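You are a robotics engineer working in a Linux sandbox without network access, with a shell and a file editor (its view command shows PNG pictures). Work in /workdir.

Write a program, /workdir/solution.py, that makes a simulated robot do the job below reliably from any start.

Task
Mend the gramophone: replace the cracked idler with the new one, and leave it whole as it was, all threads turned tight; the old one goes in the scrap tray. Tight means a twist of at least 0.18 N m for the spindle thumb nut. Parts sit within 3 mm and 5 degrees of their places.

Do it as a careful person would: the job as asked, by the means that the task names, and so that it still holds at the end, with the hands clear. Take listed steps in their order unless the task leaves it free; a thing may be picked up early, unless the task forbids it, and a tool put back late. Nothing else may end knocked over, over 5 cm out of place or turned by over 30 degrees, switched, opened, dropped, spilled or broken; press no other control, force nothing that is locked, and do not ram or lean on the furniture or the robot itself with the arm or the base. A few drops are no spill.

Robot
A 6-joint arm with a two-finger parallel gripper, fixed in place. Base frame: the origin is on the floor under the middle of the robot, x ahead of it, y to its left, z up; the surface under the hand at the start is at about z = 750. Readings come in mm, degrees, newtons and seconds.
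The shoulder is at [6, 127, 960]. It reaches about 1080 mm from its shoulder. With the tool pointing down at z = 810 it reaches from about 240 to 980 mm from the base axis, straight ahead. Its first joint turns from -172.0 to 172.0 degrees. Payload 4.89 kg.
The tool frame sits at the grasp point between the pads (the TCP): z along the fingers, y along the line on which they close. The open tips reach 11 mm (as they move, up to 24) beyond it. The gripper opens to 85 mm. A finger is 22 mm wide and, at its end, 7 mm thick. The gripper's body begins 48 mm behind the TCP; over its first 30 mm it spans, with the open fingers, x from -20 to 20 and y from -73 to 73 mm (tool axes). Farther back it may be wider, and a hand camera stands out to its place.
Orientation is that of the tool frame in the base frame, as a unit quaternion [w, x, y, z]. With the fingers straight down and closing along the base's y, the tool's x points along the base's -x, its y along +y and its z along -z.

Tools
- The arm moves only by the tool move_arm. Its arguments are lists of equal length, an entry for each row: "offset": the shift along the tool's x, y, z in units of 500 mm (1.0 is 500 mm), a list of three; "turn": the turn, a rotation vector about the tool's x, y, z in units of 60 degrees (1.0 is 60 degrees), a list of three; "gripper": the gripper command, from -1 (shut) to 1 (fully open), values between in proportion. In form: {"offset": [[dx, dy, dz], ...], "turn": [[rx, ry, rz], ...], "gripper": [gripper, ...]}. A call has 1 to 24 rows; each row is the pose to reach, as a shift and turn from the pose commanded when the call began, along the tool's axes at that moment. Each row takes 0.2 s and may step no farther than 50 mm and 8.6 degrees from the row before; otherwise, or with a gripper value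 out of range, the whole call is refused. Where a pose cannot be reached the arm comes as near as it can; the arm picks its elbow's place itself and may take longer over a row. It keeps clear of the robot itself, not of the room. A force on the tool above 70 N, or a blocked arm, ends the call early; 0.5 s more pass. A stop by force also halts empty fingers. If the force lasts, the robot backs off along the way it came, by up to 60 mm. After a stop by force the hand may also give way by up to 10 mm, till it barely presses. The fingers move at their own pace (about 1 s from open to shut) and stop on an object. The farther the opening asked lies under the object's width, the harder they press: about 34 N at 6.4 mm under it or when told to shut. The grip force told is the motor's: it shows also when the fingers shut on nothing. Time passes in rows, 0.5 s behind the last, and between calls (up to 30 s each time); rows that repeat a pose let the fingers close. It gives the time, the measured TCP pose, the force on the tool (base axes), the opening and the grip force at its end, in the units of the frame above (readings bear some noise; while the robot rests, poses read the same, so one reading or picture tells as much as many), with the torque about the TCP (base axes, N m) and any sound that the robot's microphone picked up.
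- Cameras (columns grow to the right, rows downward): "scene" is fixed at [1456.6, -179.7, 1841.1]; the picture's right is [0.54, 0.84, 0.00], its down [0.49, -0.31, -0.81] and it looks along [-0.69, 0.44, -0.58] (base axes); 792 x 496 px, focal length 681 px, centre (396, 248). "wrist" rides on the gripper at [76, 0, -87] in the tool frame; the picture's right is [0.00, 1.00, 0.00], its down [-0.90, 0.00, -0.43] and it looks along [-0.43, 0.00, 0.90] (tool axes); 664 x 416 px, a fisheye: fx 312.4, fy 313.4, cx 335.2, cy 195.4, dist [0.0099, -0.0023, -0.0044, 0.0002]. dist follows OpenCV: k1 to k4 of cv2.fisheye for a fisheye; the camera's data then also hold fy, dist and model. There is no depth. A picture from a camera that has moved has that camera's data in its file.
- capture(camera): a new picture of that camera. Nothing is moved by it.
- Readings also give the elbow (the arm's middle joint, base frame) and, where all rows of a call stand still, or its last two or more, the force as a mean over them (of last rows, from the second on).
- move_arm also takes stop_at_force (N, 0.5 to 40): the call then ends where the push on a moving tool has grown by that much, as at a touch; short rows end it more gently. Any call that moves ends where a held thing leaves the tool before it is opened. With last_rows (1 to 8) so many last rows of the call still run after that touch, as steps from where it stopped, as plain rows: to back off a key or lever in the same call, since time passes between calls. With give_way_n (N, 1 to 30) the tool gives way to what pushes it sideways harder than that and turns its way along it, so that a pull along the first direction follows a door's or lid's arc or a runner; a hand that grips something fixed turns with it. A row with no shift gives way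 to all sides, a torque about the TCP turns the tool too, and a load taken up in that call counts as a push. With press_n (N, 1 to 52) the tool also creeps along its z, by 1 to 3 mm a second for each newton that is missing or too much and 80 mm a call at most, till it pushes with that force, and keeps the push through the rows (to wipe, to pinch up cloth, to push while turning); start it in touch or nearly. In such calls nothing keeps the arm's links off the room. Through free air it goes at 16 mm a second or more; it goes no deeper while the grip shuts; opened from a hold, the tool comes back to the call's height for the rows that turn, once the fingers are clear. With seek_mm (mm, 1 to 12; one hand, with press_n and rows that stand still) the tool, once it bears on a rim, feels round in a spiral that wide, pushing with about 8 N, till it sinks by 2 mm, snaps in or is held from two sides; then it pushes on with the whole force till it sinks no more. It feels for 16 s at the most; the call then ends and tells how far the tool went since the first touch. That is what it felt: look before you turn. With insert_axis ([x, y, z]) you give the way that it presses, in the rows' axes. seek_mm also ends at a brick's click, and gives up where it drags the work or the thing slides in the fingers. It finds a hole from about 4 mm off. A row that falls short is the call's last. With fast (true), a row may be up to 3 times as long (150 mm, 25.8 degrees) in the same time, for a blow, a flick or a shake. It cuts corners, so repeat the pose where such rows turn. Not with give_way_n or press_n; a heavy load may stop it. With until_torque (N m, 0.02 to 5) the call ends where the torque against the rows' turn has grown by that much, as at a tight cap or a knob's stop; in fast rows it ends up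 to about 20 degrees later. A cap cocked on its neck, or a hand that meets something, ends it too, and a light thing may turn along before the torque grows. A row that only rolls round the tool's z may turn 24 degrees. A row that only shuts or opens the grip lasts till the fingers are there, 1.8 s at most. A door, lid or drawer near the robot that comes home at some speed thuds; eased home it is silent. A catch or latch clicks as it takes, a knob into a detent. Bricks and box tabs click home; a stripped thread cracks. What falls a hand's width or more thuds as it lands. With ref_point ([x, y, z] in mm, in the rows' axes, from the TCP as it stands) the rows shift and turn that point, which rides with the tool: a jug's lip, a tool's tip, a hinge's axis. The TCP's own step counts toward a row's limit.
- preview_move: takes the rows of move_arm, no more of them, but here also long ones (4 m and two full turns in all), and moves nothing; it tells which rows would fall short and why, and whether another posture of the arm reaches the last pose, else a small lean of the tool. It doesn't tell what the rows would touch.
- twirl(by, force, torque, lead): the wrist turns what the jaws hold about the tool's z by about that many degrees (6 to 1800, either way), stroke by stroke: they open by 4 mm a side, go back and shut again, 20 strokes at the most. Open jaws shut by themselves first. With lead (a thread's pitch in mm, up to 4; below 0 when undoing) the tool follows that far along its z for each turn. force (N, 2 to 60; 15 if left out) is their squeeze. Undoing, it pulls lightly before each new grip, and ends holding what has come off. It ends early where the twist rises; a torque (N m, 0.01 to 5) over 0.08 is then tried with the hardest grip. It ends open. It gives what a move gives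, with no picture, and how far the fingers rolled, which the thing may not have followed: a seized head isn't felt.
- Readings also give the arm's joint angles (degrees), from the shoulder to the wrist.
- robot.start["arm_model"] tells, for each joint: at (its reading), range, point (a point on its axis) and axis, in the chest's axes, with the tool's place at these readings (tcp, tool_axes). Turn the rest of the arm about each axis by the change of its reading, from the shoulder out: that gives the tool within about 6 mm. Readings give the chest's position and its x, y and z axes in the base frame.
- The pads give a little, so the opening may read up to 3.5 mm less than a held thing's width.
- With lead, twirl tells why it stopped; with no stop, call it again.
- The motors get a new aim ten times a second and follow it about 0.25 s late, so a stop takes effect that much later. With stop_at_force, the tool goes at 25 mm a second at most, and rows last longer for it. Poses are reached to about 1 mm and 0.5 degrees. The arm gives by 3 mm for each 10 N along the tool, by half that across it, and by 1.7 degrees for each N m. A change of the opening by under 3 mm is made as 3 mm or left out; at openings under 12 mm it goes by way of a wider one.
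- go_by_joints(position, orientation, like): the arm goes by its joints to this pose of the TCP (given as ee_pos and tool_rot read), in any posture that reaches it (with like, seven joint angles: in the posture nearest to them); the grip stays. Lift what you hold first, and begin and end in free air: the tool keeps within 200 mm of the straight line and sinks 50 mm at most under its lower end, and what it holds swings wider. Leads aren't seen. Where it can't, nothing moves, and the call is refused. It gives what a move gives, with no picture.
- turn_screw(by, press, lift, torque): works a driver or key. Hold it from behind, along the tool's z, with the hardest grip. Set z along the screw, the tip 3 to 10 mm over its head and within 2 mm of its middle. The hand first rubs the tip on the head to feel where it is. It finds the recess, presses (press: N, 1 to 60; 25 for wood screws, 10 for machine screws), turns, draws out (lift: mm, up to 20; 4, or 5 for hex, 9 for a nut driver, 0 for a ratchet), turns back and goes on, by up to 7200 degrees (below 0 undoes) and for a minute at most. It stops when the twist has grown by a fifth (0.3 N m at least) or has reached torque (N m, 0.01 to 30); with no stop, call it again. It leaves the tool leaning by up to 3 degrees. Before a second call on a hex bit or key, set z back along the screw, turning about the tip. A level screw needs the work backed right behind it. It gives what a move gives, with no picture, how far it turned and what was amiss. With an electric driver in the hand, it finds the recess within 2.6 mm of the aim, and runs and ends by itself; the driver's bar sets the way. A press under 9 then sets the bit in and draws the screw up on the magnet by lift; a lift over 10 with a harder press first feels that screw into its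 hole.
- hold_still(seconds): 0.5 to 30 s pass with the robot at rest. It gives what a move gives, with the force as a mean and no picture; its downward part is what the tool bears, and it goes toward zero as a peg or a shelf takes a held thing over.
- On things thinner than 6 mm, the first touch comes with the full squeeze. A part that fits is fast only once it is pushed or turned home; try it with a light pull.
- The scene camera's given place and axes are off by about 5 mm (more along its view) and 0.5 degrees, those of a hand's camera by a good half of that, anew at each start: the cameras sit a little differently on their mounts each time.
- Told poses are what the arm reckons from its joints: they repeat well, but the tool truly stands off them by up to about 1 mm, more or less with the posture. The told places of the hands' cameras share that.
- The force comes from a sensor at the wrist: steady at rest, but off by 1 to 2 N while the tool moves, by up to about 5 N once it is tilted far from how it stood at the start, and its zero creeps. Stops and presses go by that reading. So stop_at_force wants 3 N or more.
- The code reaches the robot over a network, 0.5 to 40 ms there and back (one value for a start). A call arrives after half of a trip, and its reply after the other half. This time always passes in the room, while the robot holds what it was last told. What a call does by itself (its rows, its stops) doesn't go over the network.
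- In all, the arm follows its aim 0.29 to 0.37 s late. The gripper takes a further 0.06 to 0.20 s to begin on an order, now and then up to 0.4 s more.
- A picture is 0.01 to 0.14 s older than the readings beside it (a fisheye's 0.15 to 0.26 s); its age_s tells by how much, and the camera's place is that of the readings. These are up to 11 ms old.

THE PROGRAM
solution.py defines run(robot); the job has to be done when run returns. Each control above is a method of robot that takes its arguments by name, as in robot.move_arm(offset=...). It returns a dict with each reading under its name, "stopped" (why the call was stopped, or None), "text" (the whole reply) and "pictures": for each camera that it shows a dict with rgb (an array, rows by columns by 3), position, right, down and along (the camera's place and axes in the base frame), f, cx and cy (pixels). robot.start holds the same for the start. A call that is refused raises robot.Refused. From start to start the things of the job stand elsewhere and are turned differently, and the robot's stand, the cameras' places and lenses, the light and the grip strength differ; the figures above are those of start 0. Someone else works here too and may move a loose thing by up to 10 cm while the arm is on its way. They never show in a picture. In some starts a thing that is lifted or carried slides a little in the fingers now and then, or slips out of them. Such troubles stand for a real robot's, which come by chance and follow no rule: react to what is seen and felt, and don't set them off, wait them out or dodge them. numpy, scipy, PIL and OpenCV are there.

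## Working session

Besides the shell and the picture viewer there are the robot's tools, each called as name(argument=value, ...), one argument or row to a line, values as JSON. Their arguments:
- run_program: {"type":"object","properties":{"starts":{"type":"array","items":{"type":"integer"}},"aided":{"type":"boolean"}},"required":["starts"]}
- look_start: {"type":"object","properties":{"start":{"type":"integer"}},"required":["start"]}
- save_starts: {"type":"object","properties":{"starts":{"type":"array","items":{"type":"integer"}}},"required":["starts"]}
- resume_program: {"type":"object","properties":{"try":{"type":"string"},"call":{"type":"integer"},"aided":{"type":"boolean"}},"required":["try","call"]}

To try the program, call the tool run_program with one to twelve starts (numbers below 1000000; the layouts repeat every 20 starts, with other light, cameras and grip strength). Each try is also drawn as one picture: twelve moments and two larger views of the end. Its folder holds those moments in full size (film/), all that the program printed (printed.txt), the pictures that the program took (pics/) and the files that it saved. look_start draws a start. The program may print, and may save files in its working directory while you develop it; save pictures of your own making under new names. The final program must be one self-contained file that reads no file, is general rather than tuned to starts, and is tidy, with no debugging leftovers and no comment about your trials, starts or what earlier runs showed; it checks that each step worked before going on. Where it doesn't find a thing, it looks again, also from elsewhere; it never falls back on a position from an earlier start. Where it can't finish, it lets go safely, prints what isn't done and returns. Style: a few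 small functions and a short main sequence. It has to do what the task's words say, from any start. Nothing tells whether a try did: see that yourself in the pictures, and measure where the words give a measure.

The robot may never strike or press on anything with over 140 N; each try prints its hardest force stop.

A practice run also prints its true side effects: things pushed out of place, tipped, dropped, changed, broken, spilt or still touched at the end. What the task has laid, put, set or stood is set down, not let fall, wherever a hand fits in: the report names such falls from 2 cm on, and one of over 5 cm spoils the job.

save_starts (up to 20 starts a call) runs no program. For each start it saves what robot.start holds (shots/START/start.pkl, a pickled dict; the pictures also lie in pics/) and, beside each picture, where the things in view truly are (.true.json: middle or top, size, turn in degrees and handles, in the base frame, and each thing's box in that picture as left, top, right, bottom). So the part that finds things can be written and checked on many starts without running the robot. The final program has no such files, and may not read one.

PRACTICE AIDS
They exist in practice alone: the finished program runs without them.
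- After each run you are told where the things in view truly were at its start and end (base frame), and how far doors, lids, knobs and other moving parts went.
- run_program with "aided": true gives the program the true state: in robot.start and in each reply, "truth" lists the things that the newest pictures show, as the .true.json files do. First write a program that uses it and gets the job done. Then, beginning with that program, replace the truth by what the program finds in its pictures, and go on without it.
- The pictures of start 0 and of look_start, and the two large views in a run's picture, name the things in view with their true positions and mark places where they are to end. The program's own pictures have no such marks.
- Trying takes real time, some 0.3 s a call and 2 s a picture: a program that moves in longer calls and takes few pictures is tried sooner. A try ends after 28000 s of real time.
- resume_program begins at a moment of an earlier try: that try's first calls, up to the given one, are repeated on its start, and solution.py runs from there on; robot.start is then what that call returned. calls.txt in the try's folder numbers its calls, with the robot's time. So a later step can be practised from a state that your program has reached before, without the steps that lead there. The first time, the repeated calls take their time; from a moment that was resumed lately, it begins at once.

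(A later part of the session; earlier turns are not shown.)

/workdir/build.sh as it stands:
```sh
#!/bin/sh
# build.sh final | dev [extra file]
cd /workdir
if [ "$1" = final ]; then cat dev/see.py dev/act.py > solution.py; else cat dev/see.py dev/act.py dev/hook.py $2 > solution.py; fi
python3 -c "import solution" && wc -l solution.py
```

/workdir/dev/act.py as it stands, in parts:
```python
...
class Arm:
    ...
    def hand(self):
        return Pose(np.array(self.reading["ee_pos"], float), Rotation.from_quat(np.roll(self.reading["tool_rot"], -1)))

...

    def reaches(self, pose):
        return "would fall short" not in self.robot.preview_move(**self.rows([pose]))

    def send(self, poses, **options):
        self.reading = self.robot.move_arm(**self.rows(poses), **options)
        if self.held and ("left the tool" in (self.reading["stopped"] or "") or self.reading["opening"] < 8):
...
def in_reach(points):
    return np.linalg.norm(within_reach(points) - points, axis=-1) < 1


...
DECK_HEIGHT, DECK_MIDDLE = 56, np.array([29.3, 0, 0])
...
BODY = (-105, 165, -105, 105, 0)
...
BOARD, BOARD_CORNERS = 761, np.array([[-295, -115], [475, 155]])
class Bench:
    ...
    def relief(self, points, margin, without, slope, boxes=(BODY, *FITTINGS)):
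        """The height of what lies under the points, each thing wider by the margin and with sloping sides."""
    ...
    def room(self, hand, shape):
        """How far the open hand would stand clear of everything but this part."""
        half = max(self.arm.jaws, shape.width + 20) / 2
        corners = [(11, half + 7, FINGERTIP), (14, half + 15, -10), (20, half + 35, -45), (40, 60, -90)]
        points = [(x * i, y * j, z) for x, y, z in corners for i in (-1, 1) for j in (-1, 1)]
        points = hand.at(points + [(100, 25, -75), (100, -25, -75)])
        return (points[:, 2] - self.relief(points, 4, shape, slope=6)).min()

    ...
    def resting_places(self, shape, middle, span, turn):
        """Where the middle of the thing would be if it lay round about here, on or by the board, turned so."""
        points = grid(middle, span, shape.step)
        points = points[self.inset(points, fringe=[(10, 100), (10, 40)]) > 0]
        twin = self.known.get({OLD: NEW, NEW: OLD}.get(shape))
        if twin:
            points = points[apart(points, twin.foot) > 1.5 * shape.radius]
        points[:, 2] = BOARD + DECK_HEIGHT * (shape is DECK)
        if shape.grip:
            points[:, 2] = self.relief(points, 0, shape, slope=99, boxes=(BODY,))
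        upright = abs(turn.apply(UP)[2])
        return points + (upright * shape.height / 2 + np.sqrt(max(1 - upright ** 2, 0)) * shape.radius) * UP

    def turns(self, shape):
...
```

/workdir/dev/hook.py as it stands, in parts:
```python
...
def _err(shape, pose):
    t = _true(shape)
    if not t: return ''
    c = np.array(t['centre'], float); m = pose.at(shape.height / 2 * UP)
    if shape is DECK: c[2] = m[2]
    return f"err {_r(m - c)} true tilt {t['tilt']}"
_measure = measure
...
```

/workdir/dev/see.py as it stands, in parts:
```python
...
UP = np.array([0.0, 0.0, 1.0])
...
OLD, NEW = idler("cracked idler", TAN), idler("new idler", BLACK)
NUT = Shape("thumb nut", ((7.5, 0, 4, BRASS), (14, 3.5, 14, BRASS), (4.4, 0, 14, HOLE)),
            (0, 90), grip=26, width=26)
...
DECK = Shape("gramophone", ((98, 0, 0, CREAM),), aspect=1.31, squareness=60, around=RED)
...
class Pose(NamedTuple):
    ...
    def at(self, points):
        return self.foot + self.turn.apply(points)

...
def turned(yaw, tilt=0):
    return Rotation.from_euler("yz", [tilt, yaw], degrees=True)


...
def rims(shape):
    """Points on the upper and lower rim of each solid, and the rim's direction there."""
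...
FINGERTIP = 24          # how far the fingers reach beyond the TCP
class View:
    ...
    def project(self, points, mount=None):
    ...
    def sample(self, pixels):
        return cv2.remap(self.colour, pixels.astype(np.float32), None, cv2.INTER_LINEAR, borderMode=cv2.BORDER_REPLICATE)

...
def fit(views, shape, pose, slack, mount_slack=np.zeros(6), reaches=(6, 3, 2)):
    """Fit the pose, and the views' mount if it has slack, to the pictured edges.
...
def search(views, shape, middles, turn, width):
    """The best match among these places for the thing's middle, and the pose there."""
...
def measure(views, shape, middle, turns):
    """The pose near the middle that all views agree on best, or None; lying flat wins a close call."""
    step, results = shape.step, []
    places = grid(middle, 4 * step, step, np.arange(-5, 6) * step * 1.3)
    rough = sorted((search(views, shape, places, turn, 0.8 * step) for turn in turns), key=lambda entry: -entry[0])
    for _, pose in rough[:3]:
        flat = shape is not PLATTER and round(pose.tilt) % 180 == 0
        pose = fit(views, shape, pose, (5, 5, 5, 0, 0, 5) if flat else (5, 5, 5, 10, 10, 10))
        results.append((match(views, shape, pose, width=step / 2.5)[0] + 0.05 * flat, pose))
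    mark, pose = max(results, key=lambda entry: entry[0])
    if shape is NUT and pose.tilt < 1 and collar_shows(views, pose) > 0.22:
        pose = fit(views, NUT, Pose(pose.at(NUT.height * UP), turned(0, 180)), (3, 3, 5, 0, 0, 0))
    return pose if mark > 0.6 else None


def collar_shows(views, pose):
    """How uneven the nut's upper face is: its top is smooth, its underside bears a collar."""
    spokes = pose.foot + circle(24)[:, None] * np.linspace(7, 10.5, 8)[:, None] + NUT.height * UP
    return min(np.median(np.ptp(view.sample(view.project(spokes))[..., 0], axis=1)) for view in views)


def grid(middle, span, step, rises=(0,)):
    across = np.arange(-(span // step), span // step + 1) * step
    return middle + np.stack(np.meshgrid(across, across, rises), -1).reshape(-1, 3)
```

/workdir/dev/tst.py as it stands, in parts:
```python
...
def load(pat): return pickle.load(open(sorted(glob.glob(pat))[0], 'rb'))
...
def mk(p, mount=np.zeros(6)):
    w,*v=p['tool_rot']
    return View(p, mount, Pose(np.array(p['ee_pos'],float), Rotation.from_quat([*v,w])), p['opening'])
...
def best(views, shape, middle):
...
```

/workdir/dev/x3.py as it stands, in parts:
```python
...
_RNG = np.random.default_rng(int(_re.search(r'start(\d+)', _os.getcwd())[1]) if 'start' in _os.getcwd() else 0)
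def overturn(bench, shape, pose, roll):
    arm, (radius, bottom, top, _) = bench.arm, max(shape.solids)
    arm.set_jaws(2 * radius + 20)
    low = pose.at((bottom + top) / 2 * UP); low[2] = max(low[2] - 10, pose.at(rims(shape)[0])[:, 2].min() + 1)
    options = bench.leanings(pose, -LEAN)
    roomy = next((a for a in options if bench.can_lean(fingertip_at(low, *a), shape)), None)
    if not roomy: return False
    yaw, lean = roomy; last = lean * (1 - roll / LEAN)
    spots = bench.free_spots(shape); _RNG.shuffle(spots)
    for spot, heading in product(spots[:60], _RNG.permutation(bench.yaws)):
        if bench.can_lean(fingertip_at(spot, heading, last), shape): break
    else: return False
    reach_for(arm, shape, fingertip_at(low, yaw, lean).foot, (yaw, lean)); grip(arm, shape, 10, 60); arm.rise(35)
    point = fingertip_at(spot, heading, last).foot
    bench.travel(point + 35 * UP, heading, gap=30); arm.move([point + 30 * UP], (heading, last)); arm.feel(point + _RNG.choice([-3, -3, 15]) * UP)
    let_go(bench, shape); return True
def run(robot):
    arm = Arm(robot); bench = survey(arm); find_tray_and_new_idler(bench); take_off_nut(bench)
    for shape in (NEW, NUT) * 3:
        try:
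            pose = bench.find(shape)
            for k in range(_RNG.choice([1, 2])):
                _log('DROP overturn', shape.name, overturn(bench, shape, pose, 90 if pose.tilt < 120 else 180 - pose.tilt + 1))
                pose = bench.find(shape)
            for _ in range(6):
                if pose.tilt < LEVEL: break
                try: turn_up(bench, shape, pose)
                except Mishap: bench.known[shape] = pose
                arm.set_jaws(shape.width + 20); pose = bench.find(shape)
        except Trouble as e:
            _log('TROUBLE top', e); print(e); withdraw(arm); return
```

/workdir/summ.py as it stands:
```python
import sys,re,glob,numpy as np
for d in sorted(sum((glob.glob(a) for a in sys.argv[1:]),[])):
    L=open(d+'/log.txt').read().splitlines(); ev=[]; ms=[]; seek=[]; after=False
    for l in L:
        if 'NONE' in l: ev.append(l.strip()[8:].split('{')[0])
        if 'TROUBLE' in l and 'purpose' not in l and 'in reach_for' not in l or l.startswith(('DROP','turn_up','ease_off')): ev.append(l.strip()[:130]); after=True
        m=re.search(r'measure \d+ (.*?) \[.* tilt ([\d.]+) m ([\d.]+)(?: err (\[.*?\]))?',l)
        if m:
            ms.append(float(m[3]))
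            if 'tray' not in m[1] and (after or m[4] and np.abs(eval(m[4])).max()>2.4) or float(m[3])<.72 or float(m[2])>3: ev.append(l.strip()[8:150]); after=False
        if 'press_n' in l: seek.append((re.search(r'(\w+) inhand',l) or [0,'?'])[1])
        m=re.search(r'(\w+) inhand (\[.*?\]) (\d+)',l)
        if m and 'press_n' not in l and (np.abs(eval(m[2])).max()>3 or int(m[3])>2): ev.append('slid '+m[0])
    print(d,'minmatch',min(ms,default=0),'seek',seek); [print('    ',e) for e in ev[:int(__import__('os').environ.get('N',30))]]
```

run_program(
  starts=[9,12,13],
  aided=true,
)

```text
start 9: the program ran to its end; ended at 3042 s after 1355 calls; force stops 0; side effects: none; picture: runs/027_start9/film.png
truly, at the start (base frame, mm): gramophone middle [205.0, 424.0, 819.0], turned -15.0 degrees; new idler middle [404.0, 442.0, 771.0], turned -15.0 degrees; gramophone platter middle [176.0, 432.0, 843.0], turned -15.0 degrees; spindle thumb nut middle [176.0, 432.0, 872.0], turned -15.0 degrees; scrap top [418.0, 303.0, 765.0], turned -15.0 degrees; nutcracker lever middle [-250.0, 708.0, 946.0], turned to -95.0 degrees (shut -95.0, open 0.0); nutcracker middle [-250.0, 585.0, 784.0], turned 0.0 degrees; masa ball middle [51.0, 801.0, 783.0]; pastry dough middle [-90.0, 870.0, 783.0]; pastry board middle [-50.0, 870.0, 758.0], turned -90.0 degrees; cherry stoner plunger middle [-440.0, 570.0, 937.0], slid to -0.0 (shut 0.0, open 34.0); masa ball middle [61.0, 891.0, 783.0]; scrap cup middle [-245.0, 850.0, 780.0], turned -90.0 degrees
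truly, at the end (base frame, mm): gramophone middle [205.0, 424.0, 819.0], turned -15.0 degrees; new idler middle [10.0, 478.0, 773.0], turned -145.0 degrees; gramophone platter middle [176.0, 432.0, 843.0], turned -17.0 degrees; spindle thumb nut middle [47.0, 555.0, 768.0], turned -60.0 degrees; scrap top [417.0, 304.0, 765.0], turned -15.0 degrees; masa ball middle [51.0, 801.0, 783.0]; repair board middle [268.0, 428.0, 755.0], turned -15.0 degrees; nutcracker middle [-250.0, 585.0, 784.0], turned 0.0 degrees; pastry board middle [-50.0, 870.0, 758.0], turned -90.0 degrees; pastry dough middle [-90.0, 870.0, 783.0]; nutcracker lever middle [-250.0, 708.0, 946.0], turned to -95.0 degrees (shut -95.0, open 0.0); gramophone leaflet middle [326.0, 786.0, 883.0], turned 4.0 degrees; scrap cup middle [-245.0, 850.0, 780.0], turned -90.0 degrees
truly, parts that move: nutcracker lever turns from -95 (shut) to 0 (open) degrees: -95 at the start, -95 to -95 on the way, -95 at the end; cherry stoner plunger slides from 0 (shut) to 34 (open) mm: -0 at the start, -0 to -0 on the way, -0 at the end

start 12: the program ran to its end; ended at 1176 s after 590 calls; force stops 0; side effects: none; picture: runs/027_start12/film.png
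truly, at the start (base frame, mm): gramophone middle [379.0, 633.0, 819.0], turned 2.0 degrees; new idler middle [564.0, 710.0, 771.0], turned 2.0 degrees; gramophone platter middle [349.0, 632.0, 843.0], turned 2.0 degrees; spindle thumb nut middle [349.0, 632.0, 872.0], turned 2.0 degrees; scrap top [619.0, 582.0, 765.0], turned 2.0 degrees
truly, at the end (base frame, mm): gramophone middle [379.0, 633.0, 819.0], turned 2.0 degrees; gramophone platter middle [349.0, 632.0, 843.0], turned 2.0 degrees; spindle thumb nut middle [582.0, 746.0, 774.0], turned -133.0 degrees; scrap top [619.0, 582.0, 765.0], turned 2.0 degrees; scrap tray middle [619.0, 582.0, 770.0], turned 2.0 degrees; repair board middle [438.0, 655.0, 755.0], turned 2.0 degrees; bean jug middle [721.0, 970.0, 792.0], turned 0.0 degrees; gramophone leaflet middle [425.0, 1010.0, 883.0], turned 3.0 degrees
truly, parts that move: nutcracker lever turns from -95 (shut) to 0 (open) degrees: -95 at the start, -95 to -95 on the way, -95 at the end; cherry stoner plunger slides from 0 (shut) to 34 (open) mm: -0 at the start, -0 to -0 on the way, -0 at the end

start 13: the program ran to its end; ended at 965 s after 208 calls; force stops 0; side effects: none; picture: runs/027_start13/film.png
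truly, at the start (base frame, mm): gramophone middle [337.0, 475.0, 819.0], turned 0.0 degrees; new idler middle [526.0, 544.0, 771.0], turned 0.0 degrees; gramophone platter middle [307.0, 475.0, 843.0], turned 0.0 degrees; spindle thumb nut middle [307.0, 475.0, 872.0], turned 0.0 degrees; scrap top [575.0, 413.0, 765.0], turned 0.0 degrees; scrap tray middle [575.0, 413.0, 770.0], turned 0.0 degrees; repair board middle [397.0, 495.0, 755.0], turned 0.0 degrees
truly, at the end (base frame, mm): gramophone middle [337.0, 475.0, 819.0], turned 0.0 degrees; new idler middle [698.0, 562.0, 786.0], turned -139.0 degrees; gramophone platter middle [307.0, 475.0, 843.0], turned 0.0 degrees; spindle thumb nut middle [140.0, 396.0, 768.0], turned 34.0 degrees; scrap top [575.0, 413.0, 765.0], turned 0.0 degrees; nutcracker lever middle [-150.0, 708.0, 946.0], turned to -95.0 degrees (shut -95.0, open 0.0); nutcracker middle [-150.0, 585.0, 784.0], turned 0.0 degrees; masa ball middle [151.0, 801.0, 783.0]; repair board middle [397.0, 495.0, 755.0], turned 0.0 degrees
truly, parts that move: nutcracker lever turns from -95 (shut) to 0 (open) degrees: -95 at the start, -95 to -95 on the way, -95 at the end; cherry stoner plunger slides from 0 (shut) to 34 (open) mm: -0 at the start, -0 to -0 on the way, -0 at the end
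the new idler can't be found
```

```bash
cd /workdir && N=90 python3 summ.py 'runs/027_*' | grep -v "slid\|^     turn_up" | sed 's/true tilt/T/; s/DROP overturn/>>/; s/\[[^]]*\] tilt/tilt/' | cut -c1-110
```

```text
runs/027_start12 minmatch 0.7 seek []
     >> new idler True
     24 new idler tilt 88.8 m 0.72 err [-0.2, -0.0, -0.4] T 90
     >> new idler False
     27 new idler tilt 88.9 m 0.72 err [0.0, -0.8, 0.2] T 90
     30 new idler tilt 0.0 m 0.95 err [0.0, -0.8, 0.2] T 0
     >> thumb nut True
     36 thumb nut tilt 89.8 m 0.77 err [0.2, -0.5, 0.7] T 90
     TROUBLE in turn_up the hand didn't get to [590. 738. 811.]
     39 thumb nut tilt 89.4 m 0.8 err [0.2, -0.6, 0.9] T 90
     TROUBLE in turn_up the hand didn't get to [590. 738. 812.]
     42 thumb nut tilt 89.0 m 0.82 err [0.3, -0.6, 0.4] T 90
     TROUBLE in turn_up the hand didn't get to [590. 738. 811.]
     45 thumb nut tilt 89.5 m 0.82 err [0.1, -0.4, 0.6] T 90
     TROUBLE in turn_up the hand didn't get to [590. 738. 811.]
     48 thumb nut tilt 88.6 m 0.78 err [0.1, -0.5, 0.6] T 90
     TROUBLE in turn_up the hand didn't get to [590. 738. 811.]
     51 thumb nut tilt 89.1 m 0.81 err [0.4, -0.4, 0.6] T 90
     TROUBLE in turn_up the hand didn't get to [590. 738. 811.]
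     54 thumb nut tilt 90.4 m 0.81 err [0.2, -0.3, 0.9] T 90
     >> new idler True
     60 new idler tilt 88.2 m 0.7 err [-12.4, -1.8, 1.0] T 90
     >> new idler True
     63 new idler tilt 0.0 m 0.95 err [-0.3, -0.5, 0.0] T 0
     66 thumb nut tilt 89.3 m 0.76 err [0.0, -0.5, 1.1] T 90
     >> thumb nut False
     69 thumb nut tilt 89.4 m 0.79 err [-0.1, -0.5, 0.7] T 90
     >> thumb nut False
     72 thumb nut tilt 89.4 m 0.78 err [0.4, -0.3, 0.5] T 90
     TROUBLE in turn_up the hand didn't get to [590. 738. 811.]
     75 thumb nut tilt 89.3 m 0.84 err [-0.0, -0.6, 1.0] T 90
     TROUBLE in turn_up the hand didn't get to [590. 738. 812.]
     78 thumb nut tilt 89.9 m 0.78 err [0.2, -0.5, 0.5] T 90
     TROUBLE in turn_up the hand didn't get to [590. 738. 811.]
     81 thumb nut tilt 89.4 m 0.8 err [0.2, -0.5, 0.5] T 90
     TROUBLE in turn_up the hand didn't get to [590. 738. 811.]
     84 thumb nut tilt 89.1 m 0.84 err [0.2, -0.6, 0.8] T 90
     TROUBLE in turn_up the hand didn't get to [590. 738. 812.]
     87 thumb nut tilt 89.6 m 0.8 err [0.2, -0.3, 0.5] T 90
     TROUBLE in turn_up the hand didn't get to [590. 738. 811.]
     90 thumb nut tilt 89.2 m 0.81 err [0.1, -0.4, 1.0] T 90
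     >> new idler True
     96 new idler tilt 148.2 m 0.95 err [-0.4, -1.3, 0.9] T 145
     >> new idler False
     99 new idler tilt 148.0 m 0.96 err [-0.5, -1.4, 1.1] T 145
     102 new idler tilt 0.0 m 0.95 err [-0.1, -1.1, 0.2] T 0
     105 thumb nut tilt 90.4 m 0.8 err [0.2, -0.3, 0.5] T 90
     >> thumb nut False
     108 thumb nut tilt 89.4 m 0.78 err [0.3, -0.5, 0.3] T 90
     TROUBLE in turn_up the hand didn't get to [590. 738. 811.]
     111 thumb nut tilt 89.2 m 0.77 err [0.1, -0.5, 0.8] T 90
     TROUBLE in turn_up the hand didn't get to [590. 738. 812.]
     114 thumb nut tilt 90.6 m 0.75 err [0.2, -0.4, 1.0] T 90
     TROUBLE in turn_up the hand didn't get to [590. 738. 812.]
     117 thumb nut tilt 90.2 m 0.8 err [0.3, -0.1, -0.0] T 90
     TROUBLE in turn_up the hand didn't get to [590. 738. 811.]
     120 thumb nut tilt 89.0 m 0.81 err [0.1, -0.5, 0.5] T 90
     TROUBLE in turn_up the hand didn't get to [590. 738. 811.]
     123 thumb nut tilt 89.2 m 0.76 err [0.3, -0.3, 0.5] T 90
     TROUBLE in turn_up the hand didn't get to [590. 738. 811.]
     126 thumb nut tilt 88.8 m 0.79 err [0.3, -0.2, 0.6] T 90
runs/027_start13 minmatch 0.74 seek []
     >> new idler True
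     24 new idler tilt 90.0 m 0.74 err [-1.3, 0.4, 0.5] T 90
     >> new idler False
     28 new idler NONE [510.1, 431.5, 786.0] 
     31 new idler NONE [304.1, 477.7, 887.5] 
     34 new idler NONE [290.1, 476.0, 875.0] 
     39 new idler NONE [529.1, 378.7, 805.9] 
     41 new idler NONE [523.1, 447.7, 786.0] 
     44 new idler NONE [302.1, 470.0, 875.0] 
     47 new idler NONE [305.1, 393.1, 875.0] 
     51 new idler NONE [526.1, 402.7, 805.9] 
     54 new idler NONE [308.1, 479.0, 887.5] 
     TROUBLE top the new idler can't be found
runs/027_start9 minmatch 0.51 seek []
     >> new idler True
     24 new idler tilt 89.3 m 0.69 err [0.3, 0.1, 0.1] T 90
     27 new idler tilt 0.0 m 0.96 err [-0.8, 0.9, -0.5] T 0
     >> thumb nut True
     33 thumb nut NONE [9.0, 489.7, 782.5] 
     36 thumb nut NONE [5.2, 496.8, 782.5] 
     38 thumb nut NONE [2.2, 484.8, 782.5] 
     40 thumb nut tilt 90.2 m 0.86 err [0.0, 1.4, 0.5] T 90
     >> thumb nut False
     43 thumb nut NONE [7.3, 491.4, 775.5] 
     46 thumb nut tilt 91.4 m 0.62 err [42.4, -81.1, -11.8] T 90
     TROUBLE in turn_up the fingers can't get down round the thumb nut
     49 thumb nut NONE [80.4, 482.2, 831.0] 
     51 thumb nut NONE [38.4, 524.2, 775.0] 
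     53 thumb nut NONE [-24.6, 578.2, 775.0] 
     56 thumb nut NONE [77.2, 508.8, 775.0] 
     58 thumb nut NONE [68.2, 442.8, 775.0] 
     60 thumb nut NONE [-24.8, 574.8, 775.0] 
     63 thumb nut NONE [165.0, 433.4, 872.0] 
     66 thumb nut NONE [386.0, 355.7, 775.0] 
     68 thumb nut NONE [407.0, 376.7, 775.0] 
     71 thumb nut tilt 180.0 m 0.51 err [524.6, -268.9, 22.1] T 90
     TROUBLE in turn_up the fingers have no hold on the thumb nut
     74 thumb nut NONE [472.6, 324.1, 794.9] 
     76 thumb nut tilt 86.2 m 0.62 err [514.8, -279.4, 17.4] T 90
     TROUBLE in turn_up the fingers have no hold on the thumb nut
     79 thumb nut NONE [476.1, 320.5, 775.0] 
     81 thumb nut NONE [497.1, 293.5, 775.0] 
     84 thumb nut NONE [484.0, 287.0, 775.0] 
     86 thumb nut tilt 88.0 m 0.67 err [517.1, -279.6, 16.1] T 90
     TROUBLE in turn_up the fingers have no hold on the thumb nut
     89 thumb nut NONE [487.5, 290.2, 775.0] 
     91 thumb nut tilt 85.7 m 0.69 err [518.7, -280.0, 17.0] T 90
     TROUBLE in turn_up the fingers have no hold on the thumb nut
     94 thumb nut tilt 82.0 m 0.6 err [521.4, -280.7, 18.8] T 90
     TROUBLE in turn_up the fingers have no hold on the thumb nut
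     97 thumb nut tilt 84.4 m 0.65 err [523.8, -280.1, 16.4] T 90
     103 new idler NONE [173.0, 430.7, 887.5] 
     106 new idler tilt 18.2 m 0.78 err [0.0, 0.3, 0.6] T 22
     >> new idler False
     109 new idler NONE [493.9, 296.6, 815.0] 
     113 new idler NONE [173.0, 430.7, 887.5] 
     115 new idler tilt 158.2 m 0.72 err [-3.8, 1.5, -11.1] T 22
     >> new idler False
     118 new idler NONE [493.8, 296.6, 815.0] 
     120 new idler NONE [373.8, 260.6, 786.0] 
     124 new idler NONE [173.0, 430.7, 887.5] 
     127 new idler NONE [159.0, 436.4, 875.0] 
     131 new idler tilt 156.8 m 0.67 err [-4.2, 2.6, -11.5] T 22
     134 new idler tilt 147.5 m 0.93 err [-0.3, -0.1, 0.9] T 145
     137 new idler tilt 144.6 m 0.93 err [-0.4, 0.7, 1.1] T 145
     TROUBLE in turn_up the fingers can't get down round the new idler
     140 new idler tilt 145.0 m 0.93 err [-0.5, 0.6, 1.2] T 145
     TROUBLE in turn_up the fingers can't get down round the new idler
     143 new idler tilt 145.0 m 0.95 err [-0.4, 0.8, 1.4] T 145
     TROUBLE in turn_up the fingers can't get down round the new idler
     146 new idler tilt 144.9 m 0.93 err [-0.6, 0.6, 1.6] T 145
     TROUBLE in turn_up the fingers can't get down round the new idler
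     149 new idler tilt 145.8 m 0.94 err [-0.5, 0.7, 0.9] T 145
     152 thumb nut NONE [397.8, 367.8, 775.0] 
     154 thumb nut NONE [439.8, 325.8, 794.9] 
     156 thumb nut NONE [484.8, 298.8, 775.0] 
     159 thumb nut NONE [439.0, 239.0, 775.0] 
     161 thumb nut NONE [382.0, 371.0, 775.0] 
     163 thumb nut NONE [370.0, 290.0, 794.9] 
     166 thumb nut NONE [392.0, 355.7, 794.9] 
     168 thumb nut NONE [176.0, 421.7, 879.0] 
     170 thumb nut NONE [251.0, 301.7, 775.0] 
     173 thumb nut NONE [159.0, 427.4, 879.0] 
     175 thumb nut NONE [9.0, 484.4, 802.4] 
     178 thumb nut NONE [-6.8, 493.8, 809.4] 
     180 thumb nut NONE [-0.8, 478.8, 809.4] 
```

```bash
cd /workdir && grep -n -A8 "measure 134 " runs/027_start9/log.txt | cut -c1-200;  grep -n -A4 "measure 137 " runs/027_start9/log.txt | cut -c1-200; cat > /tmp/b.py <<'EOF'
exec(open('/workdir/dev/tst.py').read())
import re
cases=[]
for d in ['024_start1','025_start7','027_start9','027_start12']:
    for l in open(f'/workdir/runs/{d}/log.txt'):
        m=re.search(r'measure (\d+) thumb nut (\[.*?\]) tilt (\S+) m (\S+) err (\[.*?\])',l)
        if m and float(m[3])>6: cases.append((d,int(m[1]),eval(m[2]),float(m[3]),float(m[4]),np.linalg.norm(eval(m[5]))<6))
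for true in (True,False):
  for d,n,foot,tilt,mk_,tr in [c for c in cases if c[5]==true][:14]:
    ps=[load(f'/workdir/runs/{d}/{k:03d}.pkl') for k in (n-1,n)]; vs=[mk(p,p['mount']) for p in ps]
    m,pose,r=best(vs,NUT,np.array(foot))
    pts=pose.at(rims(NUT)[0]*0.7+[0,0,2])
    print(d,n,true,round(m,2),round(pose.tilt),[np.percentile(v.sample(v.project(pts)[None])[0,:,1],[25,50,75]) for v in vs])
EOF
python3 /tmp/b.py
```

```text
105:  measure 134 new idler [-18.4, 466.4, 782.3] tilt 147.5 m 0.93 err [-0.3, -0.1, 0.9] true tilt 145
106-turn_up ['new idler']
107-reach_for ['new idler', [-16.1, 467.1, 792.5], (np.float64(15.650345376683049), 0)]
108-  send 1606.1 {'stop_at_force': 5} goal [-16.1, 467.1, 792.5] at [-16.2, 467.3, 792.1] op 70.4 F [1.3, 1.4, 1.3] 
109-  send 1616.8 {'stop_at_force': 5} goal [6.6, 479.0, 782.0] at [6.7, 478.9, 792.1] op 48.8 F [0.9, 1.7, 1.5] stopped in row 14: the force on the tool chan new idler inhand [-3.6, -0.1, -4.9] 145
110-  measure 137 new idler [4.0, 480.1, 782.2] tilt 144.6 m 0.93 err [-0.4, 0.7, 1.1] true tilt 145
111-turn_up ['new idler']
112-reach_for ['new idler', [15.4, 477.2, 793.3], (np.float64(-14.611065243605623), 45)]
113-  send 1644.6 {'stop_at_force': 5} goal [15.4, 477.2, 793.3] at [15.1, 479.2, 820.6] op 70.1 F [-0.5, 2.7, 3.2] stopped in row 3: the force on the tool chang
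110:  measure 137 new idler [4.0, 480.1, 782.2] tilt 144.6 m 0.93 err [-0.4, 0.7, 1.1] true tilt 145
111-turn_up ['new idler']
112-reach_for ['new idler', [15.4, 477.2, 793.3], (np.float64(-14.611065243605623), 45)]
113-  send 1644.6 {'stop_at_force': 5} goal [15.4, 477.2, 793.3] at [15.1, 479.2, 820.6] op 70.1 F [-0.5, 2.7, 3.2] stopped in row 3: the force on the tool chang
114-TROUBLE in reach_for the fingers can't get down round the new idler
024_start1 18 True 0.67 89 [array([2.4, 2.6, 2.8]), array([2.6, 2.7, 2.8])]
024_start1 23 True 0.71 91 [array([2.6, 2.7, 2.8]), array([2.5, 2.7, 2.8])]
024_start1 28 True 0.68 90 [array([2.5, 2.7, 2.8]), array([2.6, 2.7, 2.8])]
024_start1 38 True 0.67 91 [array([2.5, 2.7, 2.8]), array([2.6, 2.7, 2.8])]
024_start1 50 True 0.68 90 [array([2.5, 2.6, 2.9]), array([2.6, 2.7, 2.8])]
024_start1 55 True 0.7 90 [array([2.5, 2.7, 2.8]), array([2.2, 2.6, 2.8])]
024_start1 60 True 0.74 90 [array([2.5, 2.7, 2.9]), array([2.6, 2.7, 2.8])]
024_start1 98 True 0.67 90 [array([2.5, 2.7, 2.8]), array([2.6, 2.7, 2.8])]
025_start7 66 True 0.86 0 [array([1.5, 2. , 2.5]), array([2.8, 3. , 3.1])]
025_start7 69 True 0.85 89 [array([2.7, 2.9, 3.1]), array([2.7, 2.9, 3.1])]
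025_start7 72 True 0.78 90 [array([2.6, 2.9, 3. ]), array([2.3, 2.7, 2.9])]
027_start9 40 True 0.85 91 [array([1.4, 2.2, 2.9]), array([2.8, 3. , 3.3])]
027_start9 230 True 0.79 93 [array([1.8, 2.5, 2.9]), array([2.9, 3.1, 3.2])]
027_start9 269 True 0.85 91 [array([1.3, 2. , 2.9]), array([2.8, 3. , 3.2])]
024_start1 68 False 0.59 92 [array([0.4, 0.4, 0.4]), array([0.4, 0.4, 0.4])]
024_start1 76 False 0.54 94 [array([0.3, 0.3, 0.4]), array([0.4, 0.4, 0.7])]
027_start9 46 False 0.52 85 [array([0.5, 0.9, 2.7]), array([0.3, 0.4, 0.4])]
027_start9 71 False 0.57 92 [array([2.3, 2.9, 3.1]), array([1.1, 2.7, 3. ])]
027_start9 76 False 0.61 85 [array([0.5, 0.8, 2.6]), array([2.3, 2.8, 3.1])]
027_start9 86 False 0.58 86 [array([0.4, 0.7, 2.6]), array([2.2, 2.7, 3. ])]
027_start9 91 False 0.68 86 [array([0.4, 0.7, 2.7]), array([2.2, 2.7, 3.1])]
027_start9 94 False 0.67 85 [array([0.4, 0.7, 2.6]), array([2.2, 2.7, 3. ])]
027_start9 97 False 0.6 80 [array([0.4, 0.9, 2.7]), array([1.8, 2.7, 3. ])]
```

```bash
cd /workdir && cat > /tmp/b.py <<'EOF'
exec(open('/workdir/dev/tst.py').read())
import re
out=[]
for d in sorted(glob.glob('/workdir/runs/01[78]_*')+glob.glob('/workdir/runs/02[3-7]_*')):
    for l in open(f'{d}/log.txt'):
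        m=re.search(r'measure (\d+) thumb nut (\[.*?\]) tilt 0.0 m (\S+) err (\[.*?\])',l)
        if m and np.linalg.norm(eval(m[4]))<6:
            n=int(m[1]); ps=[load(f'{d}/{k:03d}.pkl') for k in (n-1,n)]; vs=[mk(p,p['mount']) for p in ps]
            pts=Pose(np.array(eval(m[2]))).at(rims(NUT)[0]*0.7+[0,0,2])
            y=[v.sample(v.project(pts)[None])[0,:,1] for v in vs]
            out.append((round(float(np.median(y)),2),round(float(np.percentile(y,75)),2),d[14:],n))
print(len(out),sorted(out)[:8])
EOF
python3 /tmp/b.py
```

```text
146 [(2.36, 2.81, '018_start15', 55), (2.37, 2.81, '018_start15', 9), (2.5, 2.84, '018_start15', 52), (2.51, 2.89, '025_start8', 82), (2.52, 2.88, '017_start8', 15), (2.56, 2.82, '018_start15', 48), (2.56, 2.9, '017_start8', 61), (2.58, 2.89, '017_start8', 9)]
```

```bash
cd /workdir && python3 - <<'EOF'
s=open('dev/see.py').read()
s=s.replace('''    mark, pose = max(results, key=lambda entry: entry[0])
    if shape is NUT and pose.tilt < 1 and collar_shows(views, pose) > 0.22:
        pose = fit(views, NUT, Pose(pose.at(NUT.height * UP), turned(0, 180)), (3, 3, 5, 0, 0, 0))
    return pose if mark > 0.6 else None

''','''    mark, pose = max(results, key=lambda entry: entry[0])
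    if mark < 0.6 or shape is NUT and yellowness(views, pose) < 1.8:
        return None
    if shape is NUT and pose.tilt < 1 and collar_shows(views, pose) > 0.22:
        return fit(views, NUT, Pose(pose.at(NUT.height * UP), turned(0, 180)), (3, 3, 5, 0, 0, 0))
    return pose


def yellowness(views, pose):
    """How yellow the pictures are where the nut would be."""
    inside = pose.at(0.7 * rims(NUT)[0] + 2 * UP)[None]
    return np.median([view.sample(view.project(inside))[..., 1] for view in views])

''')
open('dev/see.py','w').write(s)
s=open('dev/act.py').read()
old=s[s.index("        twin = self.known.get("):s.index("        upright = abs(")]
s=s.replace(old,'''        points[:, 2] = BOARD + DECK_HEIGHT * (shape is DECK)
        if shape.grip:
            points[:, 2] = self.relief(points, 0, shape, slope=99, boxes=(BODY,))
            for lookalike in self.known.keys() & {NUT, OLD, NEW}:
                points = points[np.linalg.norm(points - self.known[lookalike].foot, axis=1) > 26]
''')
s=s.replace('''        corners = [(11, half + 7, FINGERTIP), (14, half + 15, -10), (20, half + 35, -45), (40, 60, -90)]
        points = [(x * i, y * j, z) for x, y, z in corners for i in (-1, 1) for j in (-1, 1)]
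        points = hand.at(points + [(100, 25, -75), (100, -25, -75)])
''','''        fingers = np.array([(11, half + 7, FINGERTIP), (14, half + 15, -10)])
        body = np.array([(20, half + 35, -45), (20, 0, -45), (40, 60, -90), (40, 0, -90), (45, 0, -140)])
        points = [corner * (i, j, 1) for corner in (*fingers, *body) for i in (-1, 1) for j in (-1, 1)]
        points = hand.at(points + [(100, 25, -75), (100, -25, -75)])
''')
s=s.replace('''    def reaches(self, pose):
        return "would fall short" not in self.robot.preview_move(**self.rows([pose]))
''','''    def reaches(self, pose):
        """Whether the hand can come down to the pose from a little above it."""
        rows = self.rows([Pose(pose.foot + 35 * UP, pose.turn), pose])
        return "would fall short" not in self.robot.preview_move(**rows)
''')
open('dev/act.py','w').write(s)
s=open('dev/x3.py').read()
s=s.replace("for shape in (NEW, NUT) * 3:","for shape in (NUT, NEW, NUT, NUT):")
s=s.replace("_RNG.shuffle(spots)","spots = spots[in_reach(spots + 200 * UP)]; _RNG.shuffle(spots)")
open('dev/x3.py','w').write(s)
EOF
./build.sh dev dev/x3.py; grep -n -B3 "TROUBLE in reach_for the hand" runs/027_start12/log.txt | head -8 | cut -c1-200
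```

```text
893 solution.py
34-  measure 36 thumb nut [577.0, 750.3, 774.6] tilt 89.8 m 0.77 err [0.2, -0.5, 0.7] true tilt 90
35-turn_up ['thumb nut']
36-reach_for ['thumb nut', [590.2, 738.1, 789.4], (np.float64(-42.723747257607045), 45)]
37:TROUBLE in reach_for the hand didn't get to [590. 738. 811.]
--
39-  measure 39 thumb nut [577.1, 750.1, 774.8] tilt 89.4 m 0.8 err [0.2, -0.6, 0.9] true tilt 90
40-turn_up ['thumb nut']
41-reach_for ['thumb nut', [590.3, 738.0, 789.6], (np.float64(-42.25088564041543), 45)]
```

run_program(
  starts=[9,12,15],
  aided=true,
)

```text
start 9: the program ran to its end; ended at 328 s after 94 calls; force stops 0; side effects: none; picture: runs/028_start9/film.png
truly, at the start (base frame, mm): gramophone middle [205.0, 424.0, 819.0], turned -15.0 degrees; new idler middle [404.0, 442.0, 771.0], turned -15.0 degrees; gramophone platter middle [176.0, 432.0, 843.0], turned -15.0 degrees; spindle thumb nut middle [176.0, 432.0, 872.0], turned -15.0 degrees; scrap top [418.0, 303.0, 765.0], turned -15.0 degrees; nutcracker lever middle [-250.0, 708.0, 946.0], turned to -95.0 degrees (shut -95.0, open 0.0); nutcracker middle [-250.0, 585.0, 784.0], turned 0.0 degrees; masa ball middle [51.0, 801.0, 783.0]; pastry dough middle [-90.0, 870.0, 783.0]; pastry board middle [-50.0, 870.0, 758.0], turned -90.0 degrees; cherry stoner plunger middle [-440.0, 570.0, 937.0], slid to -0.0 (shut 0.0, open 34.0); masa ball middle [61.0, 891.0, 783.0]; scrap cup middle [-245.0, 850.0, 780.0], turned -90.0 degrees
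truly, at the end (base frame, mm): gramophone middle [205.0, 424.0, 819.0], turned -15.0 degrees; new idler middle [404.0, 442.0, 771.0], turned -15.0 degrees; gramophone platter middle [176.0, 432.0, 843.0], turned -15.0 degrees; spindle thumb nut middle [-1.0, 469.0, 768.0], turned -105.0 degrees; scrap top [418.0, 303.0, 765.0], turned -15.0 degrees; repair board middle [268.0, 428.0, 755.0], turned -15.0 degrees; nutcracker middle [-250.0, 585.0, 784.0], turned 0.0 degrees; nutcracker lever middle [-250.0, 708.0, 946.0], turned to -95.0 degrees (shut -95.0, open 0.0); masa ball middle [51.0, 801.0, 783.0]
truly, parts that move: nutcracker lever turns from -95 (shut) to 0 (open) degrees: -95 at the start, -95 to -95 on the way, -95 at the end; cherry stoner plunger slides from 0 (shut) to 34 (open) mm: -0 at the start, -0 to -0 on the way, -0 at the end
the fingers have no hold on the thumb nut

start 12: the program ran to its end; ended at 792 s after 353 calls; force stops 0; side effects: none; picture: runs/028_start12/film.png
truly, at the start (base frame, mm): gramophone middle [379.0, 633.0, 819.0], turned 2.0 degrees; new idler middle [564.0, 710.0, 771.0], turned 2.0 degrees; gramophone platter middle [349.0, 632.0, 843.0], turned 2.0 degrees; spindle thumb nut middle [349.0, 632.0, 872.0], turned 2.0 degrees; scrap top [619.0, 582.0, 765.0], turned 2.0 degrees
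truly, at the end (base frame, mm): gramophone middle [379.0, 633.0, 819.0], turned 2.0 degrees; new idler middle [174.0, 715.0, 771.0], turned -88.0 degrees; gramophone platter middle [349.0, 632.0, 843.0], turned 2.0 degrees; spindle thumb nut middle [195.0, 634.0, 768.0], turned 92.0 degrees; scrap top [619.0, 582.0, 765.0], turned 2.0 degrees; repair board middle [438.0, 655.0, 755.0], turned 2.0 degrees; masa ball middle [151.0, 1001.0, 783.0]; nutcracker middle [-150.0, 785.0, 784.0], turned 0.0 degrees; gramophone leaflet middle [425.0, 1010.0, 883.0], turned 3.0 degrees; scrap tray middle [619.0, 582.0, 770.0], turned 2.0 degrees
truly, parts that move: nutcracker lever turns from -95 (shut) to 0 (open) degrees: -95 at the start, -95 to -95 on the way, -95 at the end; cherry stoner plunger slides from 0 (shut) to 34 (open) mm: -0 at the start, -0 to -0 on the way, -0 at the end

start 15: the program ran to its end; ended at 856 s after 381 calls; force stops 0; side effects: none; picture: runs/028_start15/film.png
truly, at the start (base frame, mm): gramophone middle [313.0, 572.0, 819.0], turned 7.0 degrees; new idler middle [491.0, 665.0, 771.0], turned 7.0 degrees; gramophone platter middle [283.0, 569.0, 843.0], turned 7.0 degrees; spindle thumb nut middle [283.0, 569.0, 872.0], turned 7.0 degrees; scrap top [557.0, 542.0, 765.0], turned 7.0 degrees; repair board middle [370.0, 600.0, 755.0], turned 7.0 degrees
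truly, at the end (base frame, mm): gramophone middle [313.0, 572.0, 819.0], turned 7.0 degrees; new idler middle [78.0, 635.0, 771.0], turned 52.0 degrees; gramophone platter middle [283.0, 569.0, 843.0], turned 8.0 degrees; spindle thumb nut middle [129.0, 555.0, 768.0], turned 6.0 degrees; scrap top [557.0, 542.0, 765.0], turned 7.0 degrees; repair board middle [370.0, 600.0, 755.0], turned 7.0 degrees; nutcracker middle [-150.0, 735.0, 784.0], turned 0.0 degrees; masa ball middle [151.0, 951.0, 783.0]; nutcracker lever middle [-150.0, 858.0, 946.0], turned to -95.0 degrees (shut -95.0, open 0.0); scrap tray middle [557.0, 542.0, 770.0], turned 7.0 degrees
truly, parts that move: nutcracker lever turns from -95 (shut) to 0 (open) degrees: -95 at the start, -95 to -95 on the way, -95 at the end; cherry stoner plunger slides from 0 (shut) to 34 (open) mm: -0 at the start, -0 to -0 on the way, -0 at the end
Starting the step again: the nut is still on its thread.
```

```bash
cd /workdir && N=70 python3 summ.py 'runs/028_*' | grep -v "slid\|^     turn_up" | sed 's/true tilt/T/; s/DROP overturn/>>/; s/\[[^]]*\] tilt/tilt/; s/thumb //; s/new //; s/err \[[^]]*\]//; s/^ *//' | cut -c1-80 | tr '\n' '|' | sed 's/runs/\nruns/g'
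```

```text
runs/028_start12 minmatch 0.72 seek []|18 nut NONE [183.3, 545.9, 768.0] |>> nut True|30 nut tilt 90.6 m 0.81  T 90|>> nut False|33 nut tilt 91.1 m 0.85  T 90|36 nut tilt 0.0 m 0.93  T 0|>> idler True|42 idler tilt 89.2 m 0.72  T 90|>> idler False|45 idler tilt 89.1 m 0.74  T 90|48 idler tilt 0.0 m 0.95  T 0|>> nut True|54 nut tilt 89.0 m 0.75  T 90|>> nut False|57 nut tilt 89.7 m 0.82  T 90|60 nut tilt 0.0 m 0.93  T 0|>> nut True|66 nut tilt 91.6 m 0.86  T 90|69 nut tilt 0.0 m 0.92  T 0|
runs/028_start15 minmatch 0.81 seek []|TROUBLE in pick the nut is still on its thread|18 nut tilt 0.0 m 0.94  T 0|ease_off []|21 nut tilt 0.0 m 0.91  T 0|>> nut True|27 nut tilt 0.0 m 0.99  T 0|>> nut True|30 nut tilt 89.1 m 0.88  T 90|TROUBLE in turn_up the fingers have no hold on the nut|33 nut tilt 89.1 m 0.86  T 90|36 nut tilt 0.0 m 0.95  T 0|>> idler True|42 idler tilt 89.7 m 0.81  T 90|45 idler tilt 0.0 m 0.96  T 0|>> nut True|51 nut tilt 90.5 m 0.87  T 90|>> nut False|54 nut tilt 89.7 m 0.87  T 90|57 nut tilt 0.0 m 0.95  T 0|>> nut True|63 nut tilt 90.2 m 0.82  T 90|>> nut False|66 nut tilt 90.2 m 0.92  T 90|69 nut tilt 0.0 m 0.94  T 0|
runs/028_start9 minmatch 0.91 seek []|TROUBLE top the fingers have no hold on the nut|
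```

```bash
cd /workdir && grep -A3 "measure 18 " runs/028_start12/log.txt | cut -c1-220; grep -A6 "measure 30 " runs/028_start15/log.txt | cut -c1-200;  grep -B6 "still on its" runs/028_start15/log.txt | cut -c1-200; tail -5 runs/028_start9/log.txt | cut -c1-200
```

```text
  measure 18 thumb nut NONE [183.3, 545.9, 768.0] {'name': 'spindle thumb nut', 'centre': [100.0, 584.0, 768.0], 'size': [26.0, 26.0, 14.0], 'yaw': 50.0, 'tilt': 0, 'foot_top_z': [761.0, 775.0]}
  measure 21 thumb nut [100.4, 583.7, 761.5] tilt 0.0 m 0.92 err [0.4, -0.3, 0.5] true tilt 0
pick ['thumb nut']
reach_for ['thumb nut', [100.4, 583.7, 787.5], (np.float64(1.9241230850327184), 0)]
  measure 30 thumb nut [41.1, 469.8, 773.7] tilt 89.1 m 0.88 err [-0.1, 1.0, -0.2] true tilt 90
turn_up ['thumb nut']
reach_for ['thumb nut', [53.2, 483.1, 788.6], (np.float64(47.761484600374104), 45)]
  send 442.3 {'stop_at_force': 5} goal [53.2, 483.1, 788.6] at [52.8, 483.1, 788.8] op 47.7 F [0.3, -0.7, 2.6] 
TROUBLE in turn_up the fingers have no hold on the thumb nut
  measure 33 thumb nut [19.8, 541.0, 773.6] tilt 89.1 m 0.86 err [0.4, 1.2, -0.3] true tilt 90
turn_up ['thumb nut']
  measure 15 thumb nut [283.3, 569.2, 865.6] tilt 0.0 m 0.97 err [0.3, 0.2, 0.6] true tilt 0
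pick ['thumb nut']
reach_for ['thumb nut', [283.3, 569.2, 891.6], (np.float64(6.935878111390764), 0)]
  send 79.8 {'stop_at_force': 5} goal [283.3, 569.2, 891.6] at [283.0, 569.3, 891.6] op 46.5 F [0.9, 1.2, 0.5] 
twirl_nut [np.float64(48.62918155876764), -1, [0.6, 0.15, 0.15, 0.15, 0.15]]
  twirl 274.9 [283.7, 569.0, 899.3] -388.0 [-0.01, 0.01, 0.02] the twist at the wrist rose to the torque asked for
TROUBLE in pick the nut is still on its thread
  measure 21 thumb nut [-5.0, 399.7, 761.3] tilt 0.0 m 0.91 err [-0.0, 0.7, 0.3] true tilt 0
reach_for ['thumb nut', [-13.0, 395.2, 787.1], (np.float64(29.721581568926297), -45)]
  send 320.7 {'stop_at_force': 5} goal [-13.0, 395.2, 787.1] at [-13.3, 395.1, 787.3] op 48.8 F [0.7, -0.1, 2.1] 
TROUBLE top the fingers have no hold on the thumb nut
  send 327.5 {'stop_at_force': 5} goal [-13.3, 395.0, 857.3] at [-13.3, 395.3, 857.0] op 20.0 F [0.2, 0.5, 2.2] 
```

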